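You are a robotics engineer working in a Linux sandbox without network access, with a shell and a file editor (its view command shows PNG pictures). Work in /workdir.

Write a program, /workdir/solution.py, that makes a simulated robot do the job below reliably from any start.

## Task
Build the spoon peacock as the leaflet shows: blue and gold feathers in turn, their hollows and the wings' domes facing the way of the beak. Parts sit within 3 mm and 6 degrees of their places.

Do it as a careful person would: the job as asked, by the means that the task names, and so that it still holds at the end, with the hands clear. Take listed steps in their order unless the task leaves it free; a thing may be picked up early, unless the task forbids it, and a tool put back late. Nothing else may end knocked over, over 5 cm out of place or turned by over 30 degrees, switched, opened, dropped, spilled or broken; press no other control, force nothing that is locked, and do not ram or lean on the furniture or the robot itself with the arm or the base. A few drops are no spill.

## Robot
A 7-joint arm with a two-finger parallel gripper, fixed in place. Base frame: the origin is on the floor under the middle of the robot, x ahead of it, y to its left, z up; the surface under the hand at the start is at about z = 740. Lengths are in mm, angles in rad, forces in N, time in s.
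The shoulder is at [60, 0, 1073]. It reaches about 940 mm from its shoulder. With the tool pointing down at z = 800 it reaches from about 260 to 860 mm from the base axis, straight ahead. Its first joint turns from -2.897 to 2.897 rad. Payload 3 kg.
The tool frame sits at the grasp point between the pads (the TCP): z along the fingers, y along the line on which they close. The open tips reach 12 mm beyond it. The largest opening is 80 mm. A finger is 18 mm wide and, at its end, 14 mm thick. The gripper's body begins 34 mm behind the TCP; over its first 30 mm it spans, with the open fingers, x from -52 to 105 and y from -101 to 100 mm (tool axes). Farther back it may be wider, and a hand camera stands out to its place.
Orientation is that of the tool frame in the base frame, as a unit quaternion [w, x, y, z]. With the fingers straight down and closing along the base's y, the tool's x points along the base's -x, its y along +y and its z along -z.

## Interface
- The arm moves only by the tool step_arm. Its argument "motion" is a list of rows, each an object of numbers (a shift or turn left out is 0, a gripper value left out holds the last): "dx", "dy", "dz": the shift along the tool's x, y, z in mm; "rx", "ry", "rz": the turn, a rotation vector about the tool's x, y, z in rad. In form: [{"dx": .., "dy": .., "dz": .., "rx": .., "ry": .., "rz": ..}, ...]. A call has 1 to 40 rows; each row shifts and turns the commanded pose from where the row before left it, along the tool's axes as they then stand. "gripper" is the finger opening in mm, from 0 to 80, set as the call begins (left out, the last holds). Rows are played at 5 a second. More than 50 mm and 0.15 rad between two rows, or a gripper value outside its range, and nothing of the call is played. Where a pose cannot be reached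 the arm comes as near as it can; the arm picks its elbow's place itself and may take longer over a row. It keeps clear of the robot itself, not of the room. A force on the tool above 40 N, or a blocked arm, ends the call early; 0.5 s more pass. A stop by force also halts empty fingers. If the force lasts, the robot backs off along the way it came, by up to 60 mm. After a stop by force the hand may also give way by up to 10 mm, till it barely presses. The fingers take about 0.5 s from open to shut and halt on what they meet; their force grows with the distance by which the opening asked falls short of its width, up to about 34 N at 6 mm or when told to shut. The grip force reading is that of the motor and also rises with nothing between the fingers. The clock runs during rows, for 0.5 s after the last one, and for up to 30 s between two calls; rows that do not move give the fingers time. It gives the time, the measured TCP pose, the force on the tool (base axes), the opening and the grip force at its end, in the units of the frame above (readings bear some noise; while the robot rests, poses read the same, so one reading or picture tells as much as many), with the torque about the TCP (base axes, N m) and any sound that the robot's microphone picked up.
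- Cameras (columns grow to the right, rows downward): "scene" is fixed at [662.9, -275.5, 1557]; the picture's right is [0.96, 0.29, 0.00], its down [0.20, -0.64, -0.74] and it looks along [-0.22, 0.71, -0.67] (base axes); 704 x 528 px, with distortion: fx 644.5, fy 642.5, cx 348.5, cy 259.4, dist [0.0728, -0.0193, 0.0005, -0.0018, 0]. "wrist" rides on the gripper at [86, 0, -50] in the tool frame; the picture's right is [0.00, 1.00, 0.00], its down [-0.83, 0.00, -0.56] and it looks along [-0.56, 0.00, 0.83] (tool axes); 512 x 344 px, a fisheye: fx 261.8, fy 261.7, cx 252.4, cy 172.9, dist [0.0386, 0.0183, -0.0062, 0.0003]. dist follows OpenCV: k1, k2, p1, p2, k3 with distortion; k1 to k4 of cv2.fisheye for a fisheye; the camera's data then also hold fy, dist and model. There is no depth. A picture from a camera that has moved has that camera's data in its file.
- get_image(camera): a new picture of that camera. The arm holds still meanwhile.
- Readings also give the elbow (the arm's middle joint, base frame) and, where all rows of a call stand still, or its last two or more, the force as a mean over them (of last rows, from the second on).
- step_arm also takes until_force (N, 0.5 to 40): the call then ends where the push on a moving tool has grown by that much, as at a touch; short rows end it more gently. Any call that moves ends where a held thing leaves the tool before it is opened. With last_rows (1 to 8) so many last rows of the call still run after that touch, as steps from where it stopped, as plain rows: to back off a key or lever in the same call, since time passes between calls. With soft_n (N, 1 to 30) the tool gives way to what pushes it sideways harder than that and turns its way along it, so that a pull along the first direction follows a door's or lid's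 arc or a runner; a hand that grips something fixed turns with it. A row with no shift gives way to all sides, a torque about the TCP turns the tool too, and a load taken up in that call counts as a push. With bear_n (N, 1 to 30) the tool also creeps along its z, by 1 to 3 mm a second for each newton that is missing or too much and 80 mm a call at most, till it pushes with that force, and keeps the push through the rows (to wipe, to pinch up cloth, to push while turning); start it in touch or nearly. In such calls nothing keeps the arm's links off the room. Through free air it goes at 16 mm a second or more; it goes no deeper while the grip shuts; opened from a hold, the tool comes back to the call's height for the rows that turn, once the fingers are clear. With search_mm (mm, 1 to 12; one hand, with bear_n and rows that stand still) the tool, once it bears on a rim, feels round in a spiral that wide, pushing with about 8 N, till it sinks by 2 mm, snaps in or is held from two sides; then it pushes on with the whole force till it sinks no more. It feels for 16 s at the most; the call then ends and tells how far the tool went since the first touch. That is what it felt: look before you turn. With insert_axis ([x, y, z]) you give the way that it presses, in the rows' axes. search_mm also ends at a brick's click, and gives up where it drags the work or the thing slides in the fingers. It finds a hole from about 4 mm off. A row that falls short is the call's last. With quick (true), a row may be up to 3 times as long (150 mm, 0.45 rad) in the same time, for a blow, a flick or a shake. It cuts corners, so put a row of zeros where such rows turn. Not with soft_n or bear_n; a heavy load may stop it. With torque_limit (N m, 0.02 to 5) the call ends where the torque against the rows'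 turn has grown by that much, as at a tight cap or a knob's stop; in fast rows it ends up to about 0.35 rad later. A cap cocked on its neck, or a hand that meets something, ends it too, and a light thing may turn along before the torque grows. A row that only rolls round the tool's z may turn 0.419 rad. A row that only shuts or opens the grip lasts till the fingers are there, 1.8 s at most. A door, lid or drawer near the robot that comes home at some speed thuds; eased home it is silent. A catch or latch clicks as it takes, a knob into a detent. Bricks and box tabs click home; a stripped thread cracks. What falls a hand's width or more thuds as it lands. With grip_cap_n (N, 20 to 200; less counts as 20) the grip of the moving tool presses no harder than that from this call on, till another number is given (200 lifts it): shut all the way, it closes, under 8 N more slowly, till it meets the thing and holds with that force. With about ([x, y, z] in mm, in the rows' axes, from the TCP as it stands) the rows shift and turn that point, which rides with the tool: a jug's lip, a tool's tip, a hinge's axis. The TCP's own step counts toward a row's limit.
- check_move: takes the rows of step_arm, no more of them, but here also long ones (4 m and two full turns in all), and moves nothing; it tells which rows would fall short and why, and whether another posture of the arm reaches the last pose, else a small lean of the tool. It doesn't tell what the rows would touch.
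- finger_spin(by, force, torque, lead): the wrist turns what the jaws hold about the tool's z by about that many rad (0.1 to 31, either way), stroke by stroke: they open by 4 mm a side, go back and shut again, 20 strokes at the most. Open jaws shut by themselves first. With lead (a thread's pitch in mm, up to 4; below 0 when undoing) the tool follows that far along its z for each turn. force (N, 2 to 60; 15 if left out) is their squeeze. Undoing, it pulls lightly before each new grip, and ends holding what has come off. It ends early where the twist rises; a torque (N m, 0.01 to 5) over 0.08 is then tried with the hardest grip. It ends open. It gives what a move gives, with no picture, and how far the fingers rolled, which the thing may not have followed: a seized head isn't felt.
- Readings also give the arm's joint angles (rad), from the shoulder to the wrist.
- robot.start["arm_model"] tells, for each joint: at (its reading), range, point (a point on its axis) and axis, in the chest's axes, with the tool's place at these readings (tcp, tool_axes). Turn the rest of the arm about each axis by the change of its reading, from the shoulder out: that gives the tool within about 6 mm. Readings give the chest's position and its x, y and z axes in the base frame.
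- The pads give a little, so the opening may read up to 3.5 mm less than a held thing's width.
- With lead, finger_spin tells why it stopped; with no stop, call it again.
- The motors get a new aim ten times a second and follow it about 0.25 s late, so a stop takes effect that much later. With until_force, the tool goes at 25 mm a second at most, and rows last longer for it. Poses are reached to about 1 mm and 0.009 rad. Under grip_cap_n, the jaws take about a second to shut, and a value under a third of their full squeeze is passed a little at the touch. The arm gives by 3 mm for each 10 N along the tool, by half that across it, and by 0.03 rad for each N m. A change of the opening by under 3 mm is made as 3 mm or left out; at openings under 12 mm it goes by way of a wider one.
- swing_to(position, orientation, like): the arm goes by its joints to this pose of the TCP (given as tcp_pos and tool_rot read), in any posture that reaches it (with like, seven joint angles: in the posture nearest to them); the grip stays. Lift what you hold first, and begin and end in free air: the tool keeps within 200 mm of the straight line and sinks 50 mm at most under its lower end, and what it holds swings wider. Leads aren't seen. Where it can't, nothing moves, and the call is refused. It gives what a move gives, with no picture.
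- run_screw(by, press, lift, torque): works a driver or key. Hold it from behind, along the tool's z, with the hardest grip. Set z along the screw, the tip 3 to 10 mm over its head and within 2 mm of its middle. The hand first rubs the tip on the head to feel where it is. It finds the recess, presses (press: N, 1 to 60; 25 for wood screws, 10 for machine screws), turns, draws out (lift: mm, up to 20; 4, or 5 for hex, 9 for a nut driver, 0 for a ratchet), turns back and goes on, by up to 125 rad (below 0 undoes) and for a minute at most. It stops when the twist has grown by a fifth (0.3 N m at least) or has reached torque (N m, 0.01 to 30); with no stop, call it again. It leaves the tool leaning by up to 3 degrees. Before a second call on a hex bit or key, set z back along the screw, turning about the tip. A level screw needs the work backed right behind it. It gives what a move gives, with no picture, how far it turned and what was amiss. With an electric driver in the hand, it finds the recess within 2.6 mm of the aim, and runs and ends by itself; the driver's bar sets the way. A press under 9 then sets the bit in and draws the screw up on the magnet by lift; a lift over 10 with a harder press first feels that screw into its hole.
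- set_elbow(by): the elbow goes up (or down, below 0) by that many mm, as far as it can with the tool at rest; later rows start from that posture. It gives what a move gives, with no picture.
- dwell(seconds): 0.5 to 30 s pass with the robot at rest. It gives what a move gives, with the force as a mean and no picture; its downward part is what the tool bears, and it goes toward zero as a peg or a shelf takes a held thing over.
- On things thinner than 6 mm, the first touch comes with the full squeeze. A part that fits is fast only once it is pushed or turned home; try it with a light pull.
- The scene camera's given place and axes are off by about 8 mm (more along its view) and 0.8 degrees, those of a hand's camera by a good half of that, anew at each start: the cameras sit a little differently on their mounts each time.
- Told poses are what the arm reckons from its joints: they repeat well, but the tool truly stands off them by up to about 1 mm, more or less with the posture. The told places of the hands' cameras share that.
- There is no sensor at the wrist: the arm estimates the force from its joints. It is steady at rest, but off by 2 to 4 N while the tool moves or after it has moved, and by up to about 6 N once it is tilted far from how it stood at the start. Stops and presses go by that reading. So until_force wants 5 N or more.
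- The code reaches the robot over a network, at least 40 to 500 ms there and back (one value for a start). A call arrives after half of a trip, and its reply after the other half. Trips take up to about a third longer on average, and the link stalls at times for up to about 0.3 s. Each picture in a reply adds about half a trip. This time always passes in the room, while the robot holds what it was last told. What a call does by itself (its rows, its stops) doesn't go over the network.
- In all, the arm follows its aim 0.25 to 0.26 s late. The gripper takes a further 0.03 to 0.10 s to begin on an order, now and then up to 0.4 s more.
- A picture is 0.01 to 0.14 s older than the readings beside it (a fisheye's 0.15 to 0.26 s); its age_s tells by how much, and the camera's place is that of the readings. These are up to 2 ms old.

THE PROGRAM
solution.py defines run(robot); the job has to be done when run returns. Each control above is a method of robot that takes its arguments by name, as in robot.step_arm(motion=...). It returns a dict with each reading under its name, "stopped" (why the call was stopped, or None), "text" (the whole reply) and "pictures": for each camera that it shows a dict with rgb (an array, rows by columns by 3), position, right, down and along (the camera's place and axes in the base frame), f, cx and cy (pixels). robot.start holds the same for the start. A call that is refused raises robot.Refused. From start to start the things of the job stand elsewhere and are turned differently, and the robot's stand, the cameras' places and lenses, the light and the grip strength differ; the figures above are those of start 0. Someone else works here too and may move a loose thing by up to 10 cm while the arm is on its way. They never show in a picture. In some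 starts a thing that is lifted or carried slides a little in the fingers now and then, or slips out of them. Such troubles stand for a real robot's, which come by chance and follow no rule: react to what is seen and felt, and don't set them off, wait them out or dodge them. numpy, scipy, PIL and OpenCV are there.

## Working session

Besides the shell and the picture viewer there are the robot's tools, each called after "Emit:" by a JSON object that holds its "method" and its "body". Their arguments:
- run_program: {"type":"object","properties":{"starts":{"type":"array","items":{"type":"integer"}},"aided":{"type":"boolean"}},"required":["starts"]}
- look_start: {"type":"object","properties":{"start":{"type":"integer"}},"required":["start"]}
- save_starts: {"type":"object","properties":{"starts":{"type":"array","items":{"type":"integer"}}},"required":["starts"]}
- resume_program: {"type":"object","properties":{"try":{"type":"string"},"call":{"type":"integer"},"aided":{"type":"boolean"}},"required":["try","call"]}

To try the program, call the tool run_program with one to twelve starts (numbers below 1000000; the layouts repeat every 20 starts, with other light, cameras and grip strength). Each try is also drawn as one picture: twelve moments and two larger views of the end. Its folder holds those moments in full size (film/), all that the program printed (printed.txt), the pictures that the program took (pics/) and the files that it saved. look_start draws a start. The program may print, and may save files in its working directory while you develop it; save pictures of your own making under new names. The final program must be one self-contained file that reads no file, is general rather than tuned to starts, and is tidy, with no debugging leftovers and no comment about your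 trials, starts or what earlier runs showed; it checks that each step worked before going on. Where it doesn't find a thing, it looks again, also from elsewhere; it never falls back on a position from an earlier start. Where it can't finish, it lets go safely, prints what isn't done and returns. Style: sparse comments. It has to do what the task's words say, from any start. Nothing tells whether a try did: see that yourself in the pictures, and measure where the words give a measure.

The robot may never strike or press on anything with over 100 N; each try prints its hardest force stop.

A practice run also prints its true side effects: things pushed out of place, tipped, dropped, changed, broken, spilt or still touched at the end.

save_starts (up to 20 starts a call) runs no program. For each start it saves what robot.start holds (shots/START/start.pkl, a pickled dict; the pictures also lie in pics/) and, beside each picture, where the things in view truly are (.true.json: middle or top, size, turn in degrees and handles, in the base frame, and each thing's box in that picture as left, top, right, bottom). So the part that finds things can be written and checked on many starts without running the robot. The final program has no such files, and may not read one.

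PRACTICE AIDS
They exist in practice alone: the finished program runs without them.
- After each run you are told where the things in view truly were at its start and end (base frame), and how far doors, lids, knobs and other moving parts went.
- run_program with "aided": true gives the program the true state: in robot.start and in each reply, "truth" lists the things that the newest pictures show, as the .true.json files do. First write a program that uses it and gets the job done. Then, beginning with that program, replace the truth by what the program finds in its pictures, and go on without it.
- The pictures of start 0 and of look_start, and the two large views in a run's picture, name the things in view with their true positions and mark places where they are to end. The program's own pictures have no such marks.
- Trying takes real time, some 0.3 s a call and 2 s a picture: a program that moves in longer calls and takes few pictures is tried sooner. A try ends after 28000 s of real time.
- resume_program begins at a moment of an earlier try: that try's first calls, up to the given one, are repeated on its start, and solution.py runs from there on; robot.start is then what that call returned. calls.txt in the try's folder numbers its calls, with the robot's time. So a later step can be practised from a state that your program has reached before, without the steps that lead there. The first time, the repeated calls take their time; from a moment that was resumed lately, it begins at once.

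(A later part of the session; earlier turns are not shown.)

View /workdir/v/b.png

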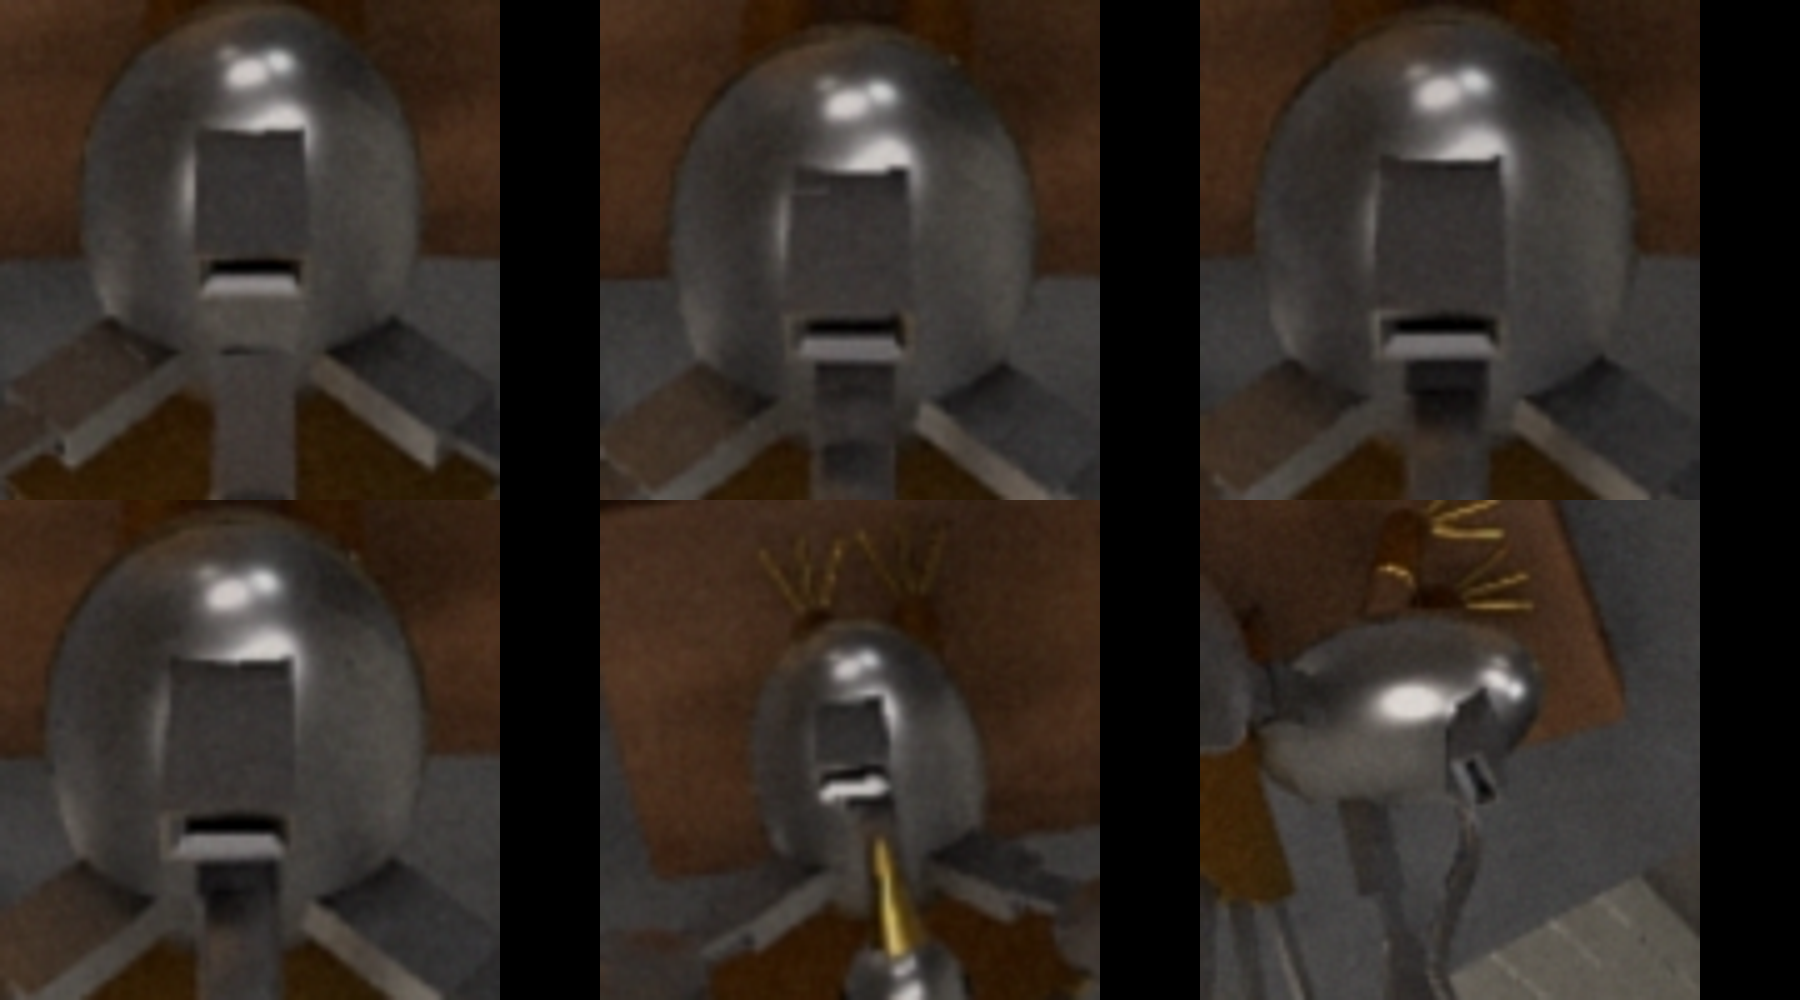

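View /workdir/v/a.png

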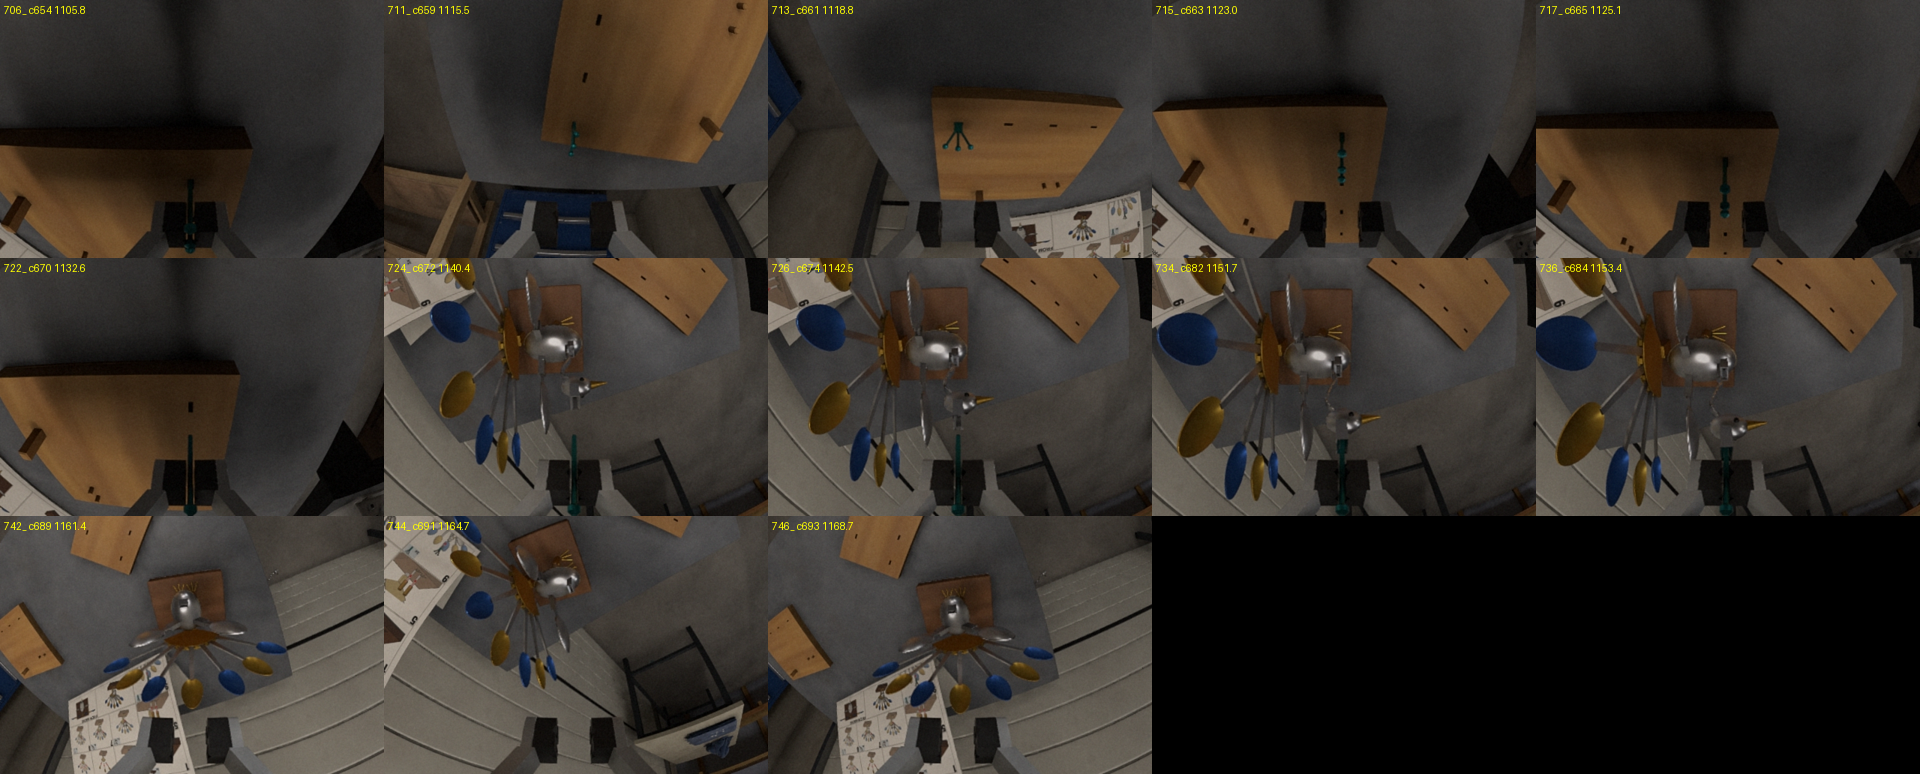

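```bash
cd /workdir; cat dev/dbg.py | head -150; cat src/f_parts.py
```

```text
import pickle, time, traceback, zlib, builtins
np.set_printoptions(precision=1,suppress=True,linewidth=220)
def rig(robot):
    j=Job(robot); a=j.arm; log=open('log.txt','w'); out=open('shots.pkl','wb'); st=dict(n=0,calls=0,truth=[],t0=time.time())
    pickle.dump(robot.start,out)
    def say(*x): builtins.print(f"{a.reading['time']:6.1f} c{st['calls']}",*x,file=log,flush=True)
    j.say=say; j.st=st
    for name in ('step_arm','get_image','set_elbow','dwell','swing_to'):
        def mk(f,name):
            def g(**k):
                r=f(**k); st['calls']+=1
                if r.get('truth'): st['truth']=r['truth']
                if name=='step_arm':
                    odd=[l for l in r['text'].split('\n') if 'sound' in l or 'heard' in l or 'out of reach' in l]
                    if r['stopped'] or odd: say('   !',r['stopped'],str(odd)[:200],'F',r['force'],'open',r['opening'])
                return r
            return g
        setattr(robot,name,mk(getattr(robot,name),name))
    look=j.eye.look
    def look2():
        p=look(); p.n=st['n']; st['n']+=1
        pickle.dump(dict(data=p.lens,tool=p.tool,opening=p.opening,truth=st['truth'],mount=j.eye.mount,read={k:v for k,v in a.reading.items() if k!='pictures'},calls=st['calls'],
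            things=[(t.name,t.pose,t.rides(a)) for t in j.room.things]),out); out.flush(); return p
    j.eye.look=look2
    fit=j.eye.fit
    def fit2(pictures,slacks,*x,**k):
        b={t:t.local for t in slacks}; r=fit(pictures,slacks,*x,**k)
        if len(pictures)<5 and not st.get('mute'): say('   fit',[getattr(p,'n','c') for p in pictures],*[f'{t.name} {s:.2f} {untwist(inv(b[t])@t.local)}' for t,s in zip(slacks,r)])
        return r
    j.eye.fit=fit2
    push=j.push
    def push2(part,place):
        refit=j.refit
        def refit2(*x,**k):
            r=refit(*x,**k); say('     at',part.offset(place),'F',place.pose[:3,:3].T@a.force); return r
        j.refit=refit2
        try: return push(part,place)
        finally: del j.refit
    j.push=push2
    def truth(t):
        c=apply(t.pose,(t.shape.corners.min(0)+t.shape.corners.max(0))/2); T=[x for x in st['truth'] if t.name in x['name']]
        if not T: return ''
        x=min(T,key=lambda x:np.linalg.norm(c-x['centre'])); return f"truth {apply(inv(j.plinth.pose),x['centre'])} off {t.pose[:3,:3].T@(x['centre']-c)} tilt {x['tilt']} vs {np.degrees(np.arccos(t.pose[2,2].clip(-1,1))):.1f}"
    j.truth=truth
    def wrap(o,name,after=None):
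        f=getattr(o,name)
        def g(*x,**k):
            say(name,*[getattr(v,'name','') for v in x]); r=f(*x,**k)
            if after: after(r,*x)
            return r
        setattr(o,name,g)
    def state(p): return dict(parts=[(q.name,getattr(q.parent,'name',None),q.local) for q in j.parts])
    wrap(j,'survey'); wrap(j,'calibrate'); wrap(j,'find',lambda r,t,*x:say('  ',untwist(t.pose),truth(t)))
    wrap(j,'lay'); wrap(j,'press'); wrap(j,'withdraw'); wrap(j,'rake',lambda r,t:say('   raked to',t.pose[:3,3])); wrap(j,'unload'); wrap(j,'look_over')
    seize=a.seize
    def seize2(t,w):
        r=seize(t,w)
        if not r: say('   open',a.opening,'not',w)
        return r
    a.seize=seize2
    wrap(j,'set_plinth',lambda r:say('  ',untwist(j.plinth.pose)))
    wrap(j,'plan',lambda r,p,*x:say('   grip',p.grips.index(r[0]),'to',getattr(r[1].owner,'name',None),untwist(r[1].local)) if r else say('   grip none'))
    wrap(j,'take',lambda r,t,g:say('   open',a.opening,'err',untwist(t.local@g.pose),'q',np.array(a.reading['joint angles']),'F',a.force))
    wrap(j,'inspect',lambda r,p:say('  ',truth(p),'open',a.opening,'vs grip',untwist(p.local@st['grip'].pose)))
    creep=a.creep
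    def creep2(goals,point=(0,0,0),**k):
        go=a.go; tr=[]
        def go2(g,**kk):
            r=go(g,**kk); G=goals[min(len(tr),len(goals)-1)]; tr.append(G[:3,:3].T@(apply(G,point)-apply(a.pose,point))); return r
        a.go=go2
        try: r=creep(goals,point,**k)
        finally: del a.go
        say('   creep',*tr); return r
    a.creep=creep2
    def muted(name):
        f=getattr(j,name)
        def g(*x):
            st['mute']=1
            try: r=f(*x)
            finally: st['mute']=0
            say('   ',name,np.round(r,2)); return r
        setattr(j,name,g)
    muted('study'); muted('fit_held')
    fl=j.find_lying
    def fl2(p,spot):
        st['mute']=1; n=st['n']
        try: r=fl(p,spot)
        finally: st['mute']=0
        keep=p.pose; p.pose=r[1]; say('   lying',n,spot,round(r[0],2),r[1][2,:3],truth(p)); p.pose=keep; return r
    j.find_lying=fl2
    travel=a.travel
    def travel2(goal):
        try: travel(goal)
        except Trouble as e:
            pickle.dump(dict(goal=goal,aim=a.aim,read={k:v for k,v in a.reading.items() if k!='pictures'},mount=j.eye.mount,things=[(t.name,t.pose,t.rides(a)) for t in j.room.things]),open(f"route{st['calls']}.pkl",'wb')); raise
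        e=untwist(inv(a.aim)@a.pose)
        if np.linalg.norm(e[:3])>1.2: say('   drift',e)
    a.travel=travel2
    attempt=j.attempt
    def attempt2(step,*x,**k):
        def step2(*x):
            try: step(*x)
            except Trouble as e: say('TROUBLE',type(e).__name__,e,[f.name for f in traceback.extract_tb(e.__traceback__) if f.name not in('g','step2')],a.pose[:3,3]); raise
        return attempt(step2,*x,**k)
    j.attempt=attempt2
    take=j.take
    def take2(t,g): st['grip']=g; return take(t,g)
    j.take=take2
    wrap(j,'insert',lambda r,p,pl,m:say('  ',untwist(inv(pl.pose)@p.pose),'q',np.array(a.reading['joint angles']),'F',a.force))
    wrap(j,'study',lambda r,t:say('  ',t.offset(t.place) if getattr(t,'place',None) else '',truth(t)))
    seen=Counter()
    def quiet(*x):
        t=' '.join(map(str,x)); seen[t]+=1
        if seen[t]==1 and len(seen)<7 or t.startswith(('Not in','The pea','seated','Trace')): builtins.print(t[-330:])
    globals()['print']=quiet
    return j
def guarded(j,f):
    try: f()
    except Exception as e:
        j.say(traceback.format_exc()); print('Trace',traceback.format_exc()[-300:])
    print('seated',sum(j.seated(p) for p in j.parts),'real',round(time.time()-j.st['t0']),'pictures',j.st['n'])


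# ---------------------------------------------------------------- the kit

X, Y = EYE[:2, :3]

# How parts lie when they do not stand in a place.
RESTS = {
    "fan": [rx(-90), EYE], "feather": [rx(-90), rx(90)], "tube": [rx(-90), EYE], "wing": [rx(-90), rx(90)], "crest": [rx(-90)],
    "neck": [ry(87.5) @ rz(-4.6), ry(-87.5) @ rz(4.6)],
    "body": [ry(80) @ rz(16), ry(-80) @ rz(-16), EYE, ry(68) @ rz(-35), ry(-68) @ rz(35), rx(-48), rx(48), rx(-125), rx(185)],
}

# The merit from which a match is beyond doubt, where it is not 0.8.
SURE = {"neck": 0.68, "body": 0.64, "fan": 0.7, "feather": 0.86, "tube": 0.88}

# Where lying parts can be pinched: the point, the closing line, the width and how far the fingers may pass the point.
PINCHES = {
    "fan": [((0, 0, -13), X, 14.6, 6), ((0, 0, -19), X, 14.6, 6)],
    "feather": [((0, 0, 74), X, 6, 8), ((0, 0, 109), X, 28.4, 6)],
    "tube": [((0, 0, 27), X, 11.7, 5)],
    "body": [((0, -21.9, 65), X, 12.6, 5), ((24.8, 12.1, 59), Y, 6.9, 5), ((-24.8, 12.1, 59), Y, 6.9, 5),
             ((0, -21.9, 65), Y, 6.9, 5), ((0, 0, 36.2), X, 46.5, 7), ((0, 0, 36.2), Y, 69.6, 7)],
    "wing": [((0, 0, 49), X, 36.6, 6), ((0, 0, 22), X, 8, 8), ((0, 0, 12), X, 8, 8)],
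    "neck": [((0, -4, 99), Y, 6.9, 5), ((0, 0, 10), Y, 2, 4), ((0, 4.3, 57), Y, 3.6, 4)],
    "crest": [((0, 0, 46), X, 27, 4), ((0, 0, 19), X, 8, 4)],
}

# Coloured spots of the parts, and the channels by which their colour is told.
GOLD, BLUE, TEAL = (1, 0, -1), (-1, 0, 1), (-1, 1, 0)
TINTS = {"fan": ((0, 0, 25), GOLD), "gold feather": ((0, 3, 112), GOLD), "blue feather": ((0, 3, 112), BLUE),
         "tube": ((0, 0, 17), GOLD), "neck": ((0, -18, 80), GOLD), "crest": ((0, 0, 48), TEAL)}

# How far beside its place a part is aimed, try after try. What goes over a pin feels all around in each try.
ASIDE = (0, 0), (0, 0), (0, 1), (0, -1), (1.3, 0), (-1.3, 0)
AROUND = (0, 0), (0, -1.4), (0, 1.4), (1.3, -0.7), (-1.3, -0.7), (1.3, 0.7), (-1.3, 0.7), (0, -2.8), (0, 2.8)


class Place:
    """Where a part goes in along its -z: how deep, how far past home to aim, how far it is left to drop."""

    def __init__(self, owner, local, depth, push=1, drop=0):
        self.owner, self.local, self.depth, self.push, self.drop = owner, local, depth, push, drop
        self.key = owner, *local[:3, 3].round(1)

    @property
    def pose(self):
        return self.local if self.owner is None else self.owner.pose @ self.local

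    def turned(self, angle):
        return Place(self.owner, self.local @ rz(angle), self.depth, self.push, self.drop)


class Grip:
    """The tool's pose on a part, the part's width there and the opening to come with. A low grip touches the ground."""

    def __init__(self, pose, width, opening, cost=0.0, low=False):
        self.pose, self.width, self.opening, self.cost, self.low = pose, width, opening, cost, low


def make_grips(kind):
    def fanned(point, yaws, leans, width, opening, liked=0, tilt=0):
        return [Grip(shift(*point) @ rx(tilt) @ hand((0, 0, 0), yaw, lean), width, opening, abs(lean - liked) / 40)
                for yaw in yaws for lean in leans]

    return {
        "post": fanned((0, 38, 57), (0, 180, 90, -90), (0,), 10, 26),
        "pins": fanned((0, -16, 68), (90, -90), (0,), 30, 50) + fanned((0, -16, 68), (-90,), (15, 30), 30, 50),
        "pin tips": fanned((0, -16, 77), (90, -90), (0,), 30, 50) + fanned((0, -16, 77), (-90,), (15, 30), 30, 50),
        "socket": fanned((0, -37.9, 128), (-90,), (15, 25), 12.5, 26),
        "fan": fanned((0, 0, 30), (0, 180), (0, -15, 15, -30, -45, -58), 7.6, 24),
        "feather": fanned((0, 2.65, 116), (0, 180), (0, -15, 15, -30), 6.7, 26, tilt=1.7),
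        "tube": fanned((0, 0, 33), (-90, -70, -110, -50, -130), (20, 10, 30, 45), 11.4, 24, 20),
        "body": fanned((0, -21.9, 66), (-90,), (15, 25, 5), 12.5, 26, 15),
        "wing": fanned((0, -1, 60), (-90,), (30, 40), 34.6, 41, 30) + fanned((0, -1, 62.5), (-90,), (22, 15), 34, 41, 30)
        + fanned((0, -1, 62.5), (90,), (-22,), 34, 41, 30) + fanned((0, -3.7, 60), (0, 180), (0,), 8.5, 24, tilt=-2.2),
        "neck": fanned((0, -4, 100), (-90,), (30, 20, 40), 12.5, 26, 30)
        + fanned((0, -4, 100), (-90, 90), (0,), 12.5, 26, 30),
        "crest": fanned((0, 0, 31), (0, 180), (0, -15, 15), 4.2, 16),
    }[kind]


class Part(Thing):
    """A part of the peacock. While it stands in a place, rest is how it was last known to sit there.

    While it is held, trust is by how much a fit has to be better before it is believed to have slid.
    """

    def __init__(self, name, shapes, home, seat, lean):
        self.kind = name.split()[-1]
        super().__init__(name, shapes[self.kind])
        self.home, self.seat, self.grips = home, seat, make_grips(self.kind)
        self.tip = np.array([0, 0, self.shape.corners[:, 2].min()])
        self.tang = None if self.kind in ("fan", "tube", "body") else shapes["tang"]
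        self.pivot = shift(*self.tip) @ shift(z=8)
        self.play = {"fan": 0.25, "tube": 0.4, "body": 0.7}.get(self.kind, 1.7)
        self.place = self.rest = self.goal = self.down = None
        self.unsure = self.fallen = False
        self.trust, self.picks, self.snags, self.misses, self.searched = 0.0, 0, 0, Counter(), []
        if home:
            self.stand(home, rx(lean))

    def stand(self, place, lean=EYE):
        self.place, self.parent = place, place.owner
        self.local = self.rest = place.local @ self.pivot @ lean @ inv(self.pivot)
        self.grips = make_grips(self.kind)

    def lie(self, room):
        """Notes that the part lies loose, and works out the grips that its bed allows."""
        self.rest_on(None)
        self.place, self.grips = None, make_grips(self.kind)
        if self.kind == "tube":  # Either end can be its top, and any side its front.
            lying, outward = abs(self.pose[2, 2]) < 0.9, self.pose[:3, 3] * (1, 1, 0)
            if lying and (outward @ self.pose[:3, 2] < 0) == (self.snags % 4 < 2):
                self.pose = self.pose @ shift(z=34) @ rx(180)
            self.pose = self.pose @ rz(bearing((EYE[2, :3] if lying else -outward) @ self.pose[:3, :3]) + 90)
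        for rank, (point, axis, width, depth) in enumerate(PINCHES[self.kind]):
            point, closing = apply(self.pose, point), self.pose[:3, :3] @ axis
            dome_up = width > 20 and self.pose[2, 1] * {"feather": 1, "wing": -1}.get(self.kind, 0) > 0
            if dome_up or abs(closing[2]) > 0.6:
                continue
            if width > 40:
                closing = unit(closing * (1, 1, 0))
            down = unit(closing * closing[2] - (0, 0, 1))
            beside = point + np.outer(np.linspace(-1, 1, 9), closing) * (width / 2 + 20)
            ground = room.ground(beside)
            room_below = (beside[:, 2] - np.where(ground < point[2], ground, room.table)).min() / -down[2] - 1
            corner = frame(np.c_[np.cross(closing, down), closing, down], point + down * min(depth, room_below))
            for flip, lean in itertools.product((0, 180), (0, 25, 38, 46)):
                pose = corner @ rz(flip) @ ry(lean) @ shift(9.5 * np.sign(lean), 0, -12)
                x, y, z = apply(inv(pose) @ self.pose, self.shape.points).T
                y = y[(np.abs(x) < 9.5) & (np.abs(y) < width / 2 + 8) & (z < 13.5)]
                if len(y) and min(width - 3, 0.88 * width) < np.ptp(y) < width + 1:
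                    pose, opening = pose @ shift(y=(y.min() + y.max()) / 2), min(width + 13, 79)
                    if room.clearance([pose], opening, apply(self.pose, self.shape.skin))[0] > 0.3:
                        self.grips.append(Grip(inv(self.pose) @ pose, np.ptp(y), opening, rank / 2, room_below < depth - 1.5))

    def offset(self, place):
        """Where the part is, as a twist from its home in that place."""
        return untwist(inv(place.pose @ self.pivot) @ self.pose @ self.pivot)


def make_parts(shapes, block, rack, plinth):
    """The parts in the leaflet's order."""
    def part(name, home, seat, lean=0.0):
        parts.append(Part(name, shapes, home, seat, lean))
        return parts[-1]

    parts = []
    fan = part("fan", Place(block, shift(45, 70, 50), 28, 1, 17), Place(plinth, shift(0, 38, 68), 28, 12))
    for colour, y, slots in (("gold", -40, zip((-50, 0, 50), (-36, 0, 36))),
                             ("blue", 40, zip((-75, -25, 25, 75), (-54, -18, 18, 54)))):
        for x, angle in slots:
            part(f"{colour} feather", Place(rack, shift(x, y, 4), 16), Place(fan, ry(angle) @ shift(z=34), 20), -3.15)
    for x, side in ((20, -1), (70, 1)):
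        part("tube", Place(block, shift(x, 5, 20), 1), Place(plinth, shift(12 * side, -16, 28), 52, 0, 36))
    body = part("body", Place(block, shift(-65, 50, 20), 10), Place(plinth, shift(0, -16, 62), 18, 3))
    for x, side in ((-20, 1), (-75, -1)):
        part("wing", Place(block, shift(x, -70, 4), 16),
             Place(body, shift(28.3 * side, 12.1, 62.5) @ ry(45 * side) @ shift(z=-17), 17), 2.5)
    neck = part("neck", None, Place(body, shift(0, -21.9, 53), 17, 3))
    part("crest", Place(block, shift(30, -70, 4), 16), Place(neck, shift(0, -4, 88.5), 13.5, 2), 1.5)
    return parts
```

```bash
cd /workdir; sed -n 268,313p src/g_job.py; sed -n 1,56p src/i_handle.py; grep -n "def creep" -A32 src/c_arm.py; grep -n "def neck\|neck" src/b_shapes.py
```

```text
            for _, pose in self.finder.strays(pictures, part, RESTS[part.kind][:3], centre, reach, 2.5):
                spot = apply(pose, part.shape.middle)
                if count and all(np.linalg.norm((spot - other)[:2]) > 50 for other in part.searched):
                    count -= 1
                    part.searched.append(spot)
                    yield spot

        last = apply(part.pose, part.shape.middle)
        if TABLE < last[2] < TABLE + 60:
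            yield last
        if pictures:
            yield from self.finder.specks(pictures) if part is self.neck else []
            yield from marked(pictures, np.r_[self.finder.centre, 0], 600, 6)
        else:
            last[2] = TABLE
            yield from marked(self.look_at(last, 330, ((0, -30), (65, -10), (-65, -10))), last, 280, 5)

    def find(self, part, pictures):
        if self.find_standing(part, 25):
            return
        last, results, sure = part.pose, [(0.0, EYE)], SURE.get(part.kind, 0.8)
        for spot in self.spots(part, pictures):
            merit, part.pose = self.find_lying(part, spot)
            results.append((merit, part.pose))
            if 0.6 * sure < merit < sure:
                results.append(self.find_lying(part, apply(part.pose, part.shape.middle)))
            part.pose = last
            if max(merit, results[-1][0]) > sure:
                break
        merit, pose = max(results, key=lambda result: result[0])
        if merit > sure - 0.08 - 0.03 * self.losses:
            part.pose, part.fallen = pose, True
            part.lie(self.room)
            self.room.things.append(part)
        elif not (pictures and self.find_standing(part, 160)):
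            self.losses += 1
            raise Moved(f"the {part.name} was not found")

    def take_stock(self):
        """Finds whatever is not known to be where it was."""
        pictures = self.survey() if self.stale else []
        for part in self.parts:
            if part not in self.room.things:
                self.find(part, pictures)
                self.losses, part.searched = 0, []
        self.stale = False

    # ------------------------------------------------------------ handling

    def righted(self, thing, grip):
        """The pose that the jaws give a part with play: it keeps only its turn about their line."""
        if not isinstance(thing, Part) or not thing.place:
            return thing.pose
        offset, closing = thing.offset(thing.place), grip.pose[:3, 1]
        offset[3:] = closing * (closing @ offset[3:])
        return thing.place.pose @ thing.pivot @ twist(offset) @ inv(thing.pivot)

    def take(self, thing, grip):
        """Looks from above, looks again from close, and closes the fingers on the thing."""
        arm = self.arm

        def before(distance):
            return self.righted(thing, grip) @ grip.pose @ shift(z=-distance)

        top = max(apply(t.pose, t.shape.corners)[:, 2].max() for t in self.group(thing.stack()[0]))
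        if abs(arm.opening - grip.opening) > 2.5:
            arm.grip(grip.opening)
        above = [raised(before(30), max(15, top + 35 - before(30)[2, 3])), raised(before(30), 15)]
        grip.cost += 3  # Should this fail, another grip is preferred.
        arm.reach([*self.usable(above, 8, 0.05), before(45)])
        pictures = [self.eye.look()]
        self.refit(pictures, thing)
        if arm.go(before(30), step=15, until_force=10):
            pictures.append(self.eye.look())
            self.refit(pictures, thing)
            if arm.creep([raised(before(distance), 2 * grip.low) for distance in (10, 0)], tolerance=0.7):
                if grip.low:
                    arm.go(raised(arm.aim, -9), step=1, until_force=8)
                    arm.go(arm.pose)
                thing.pose = self.righted(thing, grip)
                if arm.seize(thing, grip.width):
                    thing.local = twist(untwist(thing.local @ grip.pose) * (1, 0, 1, 0, 1, 0)) @ inv(grip.pose)
                    return
                arm.grip(grip.opening)
        arm.go(arm.aim @ shift(z=-40), step=15)
        raise self.lose(thing, "did not get between the fingers")

    def pick(self, part, grip):
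        """Takes the part and draws it out of its place; lets go again if the holder does not stay behind."""
        arm, place = self.arm, part.place
        self.take(part, grip)
        start, part.place, part.unsure, part.trust = arm.aim, None, place is None, 0.05
        part.grips.append(Grip(inv(part.local), grip.width, grip.opening))
        part.down, part.picks = -arm.pose[2, :3], part.picks + 1
        way = place.pose[:3, 2] if place else EYE[2, :3]
        lift = place.depth if place else 0
        arm.play([shift(*way * height) @ start for height in [*np.arange(4, lift + 8, 4), lift + 15] + [lift + 26] * 2])
        if not place:
            return
        picture, local = self.eye.look(), part.local
        try:
            self.refit([picture], place.owner)
290:    def creep(self, goals, point=(0, 0, 0), tolerance=0.45):
291-        """Goes from goal to goal, and corrects the aim until a point on the tool is on their line."""
292-        lag, way = np.zeros(3), unit((goals[-1] - goals[0])[:3, 3])
293-        for k, goal in enumerate(goals + goals[-1:] * 4, 1):
294-            if not self.go(shift(*lag) @ goal, step=3, until_force=10):
295-                return False
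296-            error = apply(goal, point) - apply(self.pose, point)
297-            if k >= len(goals) and np.linalg.norm(error - 0.6 * way * (way @ error)) < tolerance:
298-                break
299-            lag = np.clip(lag + 0.5 * error, -3, 3)
300-        return True
301-
302-    def carried(self):
303-        return [t for t in self.room.things if self.held is not None and t.rides(self.held)]
304-
305-    def load(self):
306-        """Boxes round what the hand carries, in the tool's frame."""
307-        chunks = [apply(inv(self.pose) @ t.pose, chunk) for t in self.carried()
308-                  for chunk in np.array_split(t.shape.skin[np.argsort(t.shape.skin[:, 2])], 5)]
309-        return [(chunk.min(0), chunk.max(0)) for chunk in chunks]
310-
311-    def lift_elbow(self):
312-        now = np.array([self.reading["joint angles"]])
313-        q, spare = self.chain.solve(self.pose[None], now)
314-        elbows = self.chain.forward(np.vstack([now, q]))[2][:, 3, 2]
315-        if spare[0] > 0.05 and elbows[1] > elbows[0] + 15:
316-            q = self.chain.step(np.linspace(now[0], q[0], 12), np.array([self.pose] * 12), np.zeros((12, 7)))[0]
317-            gaps = self.room.clearance([self.pose] * 12, self.opening, self.room.cloud(self.carried()), self.chain.balls(q))
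318-            if gaps.min() >= min(gaps[0], 20):
319-                self.reading = self.robot.set_elbow(by=200)
320-
321-    def travel(self, goal):
322-        """Takes a clear way to the goal, in long rows and with a rest at each corner."""
133:        "neck": Shape([tang(21), egg((8.3, 10.6, 7.4), (0, -5.5, 81.4)), socket(shift(0, -4, 102), 17),
```

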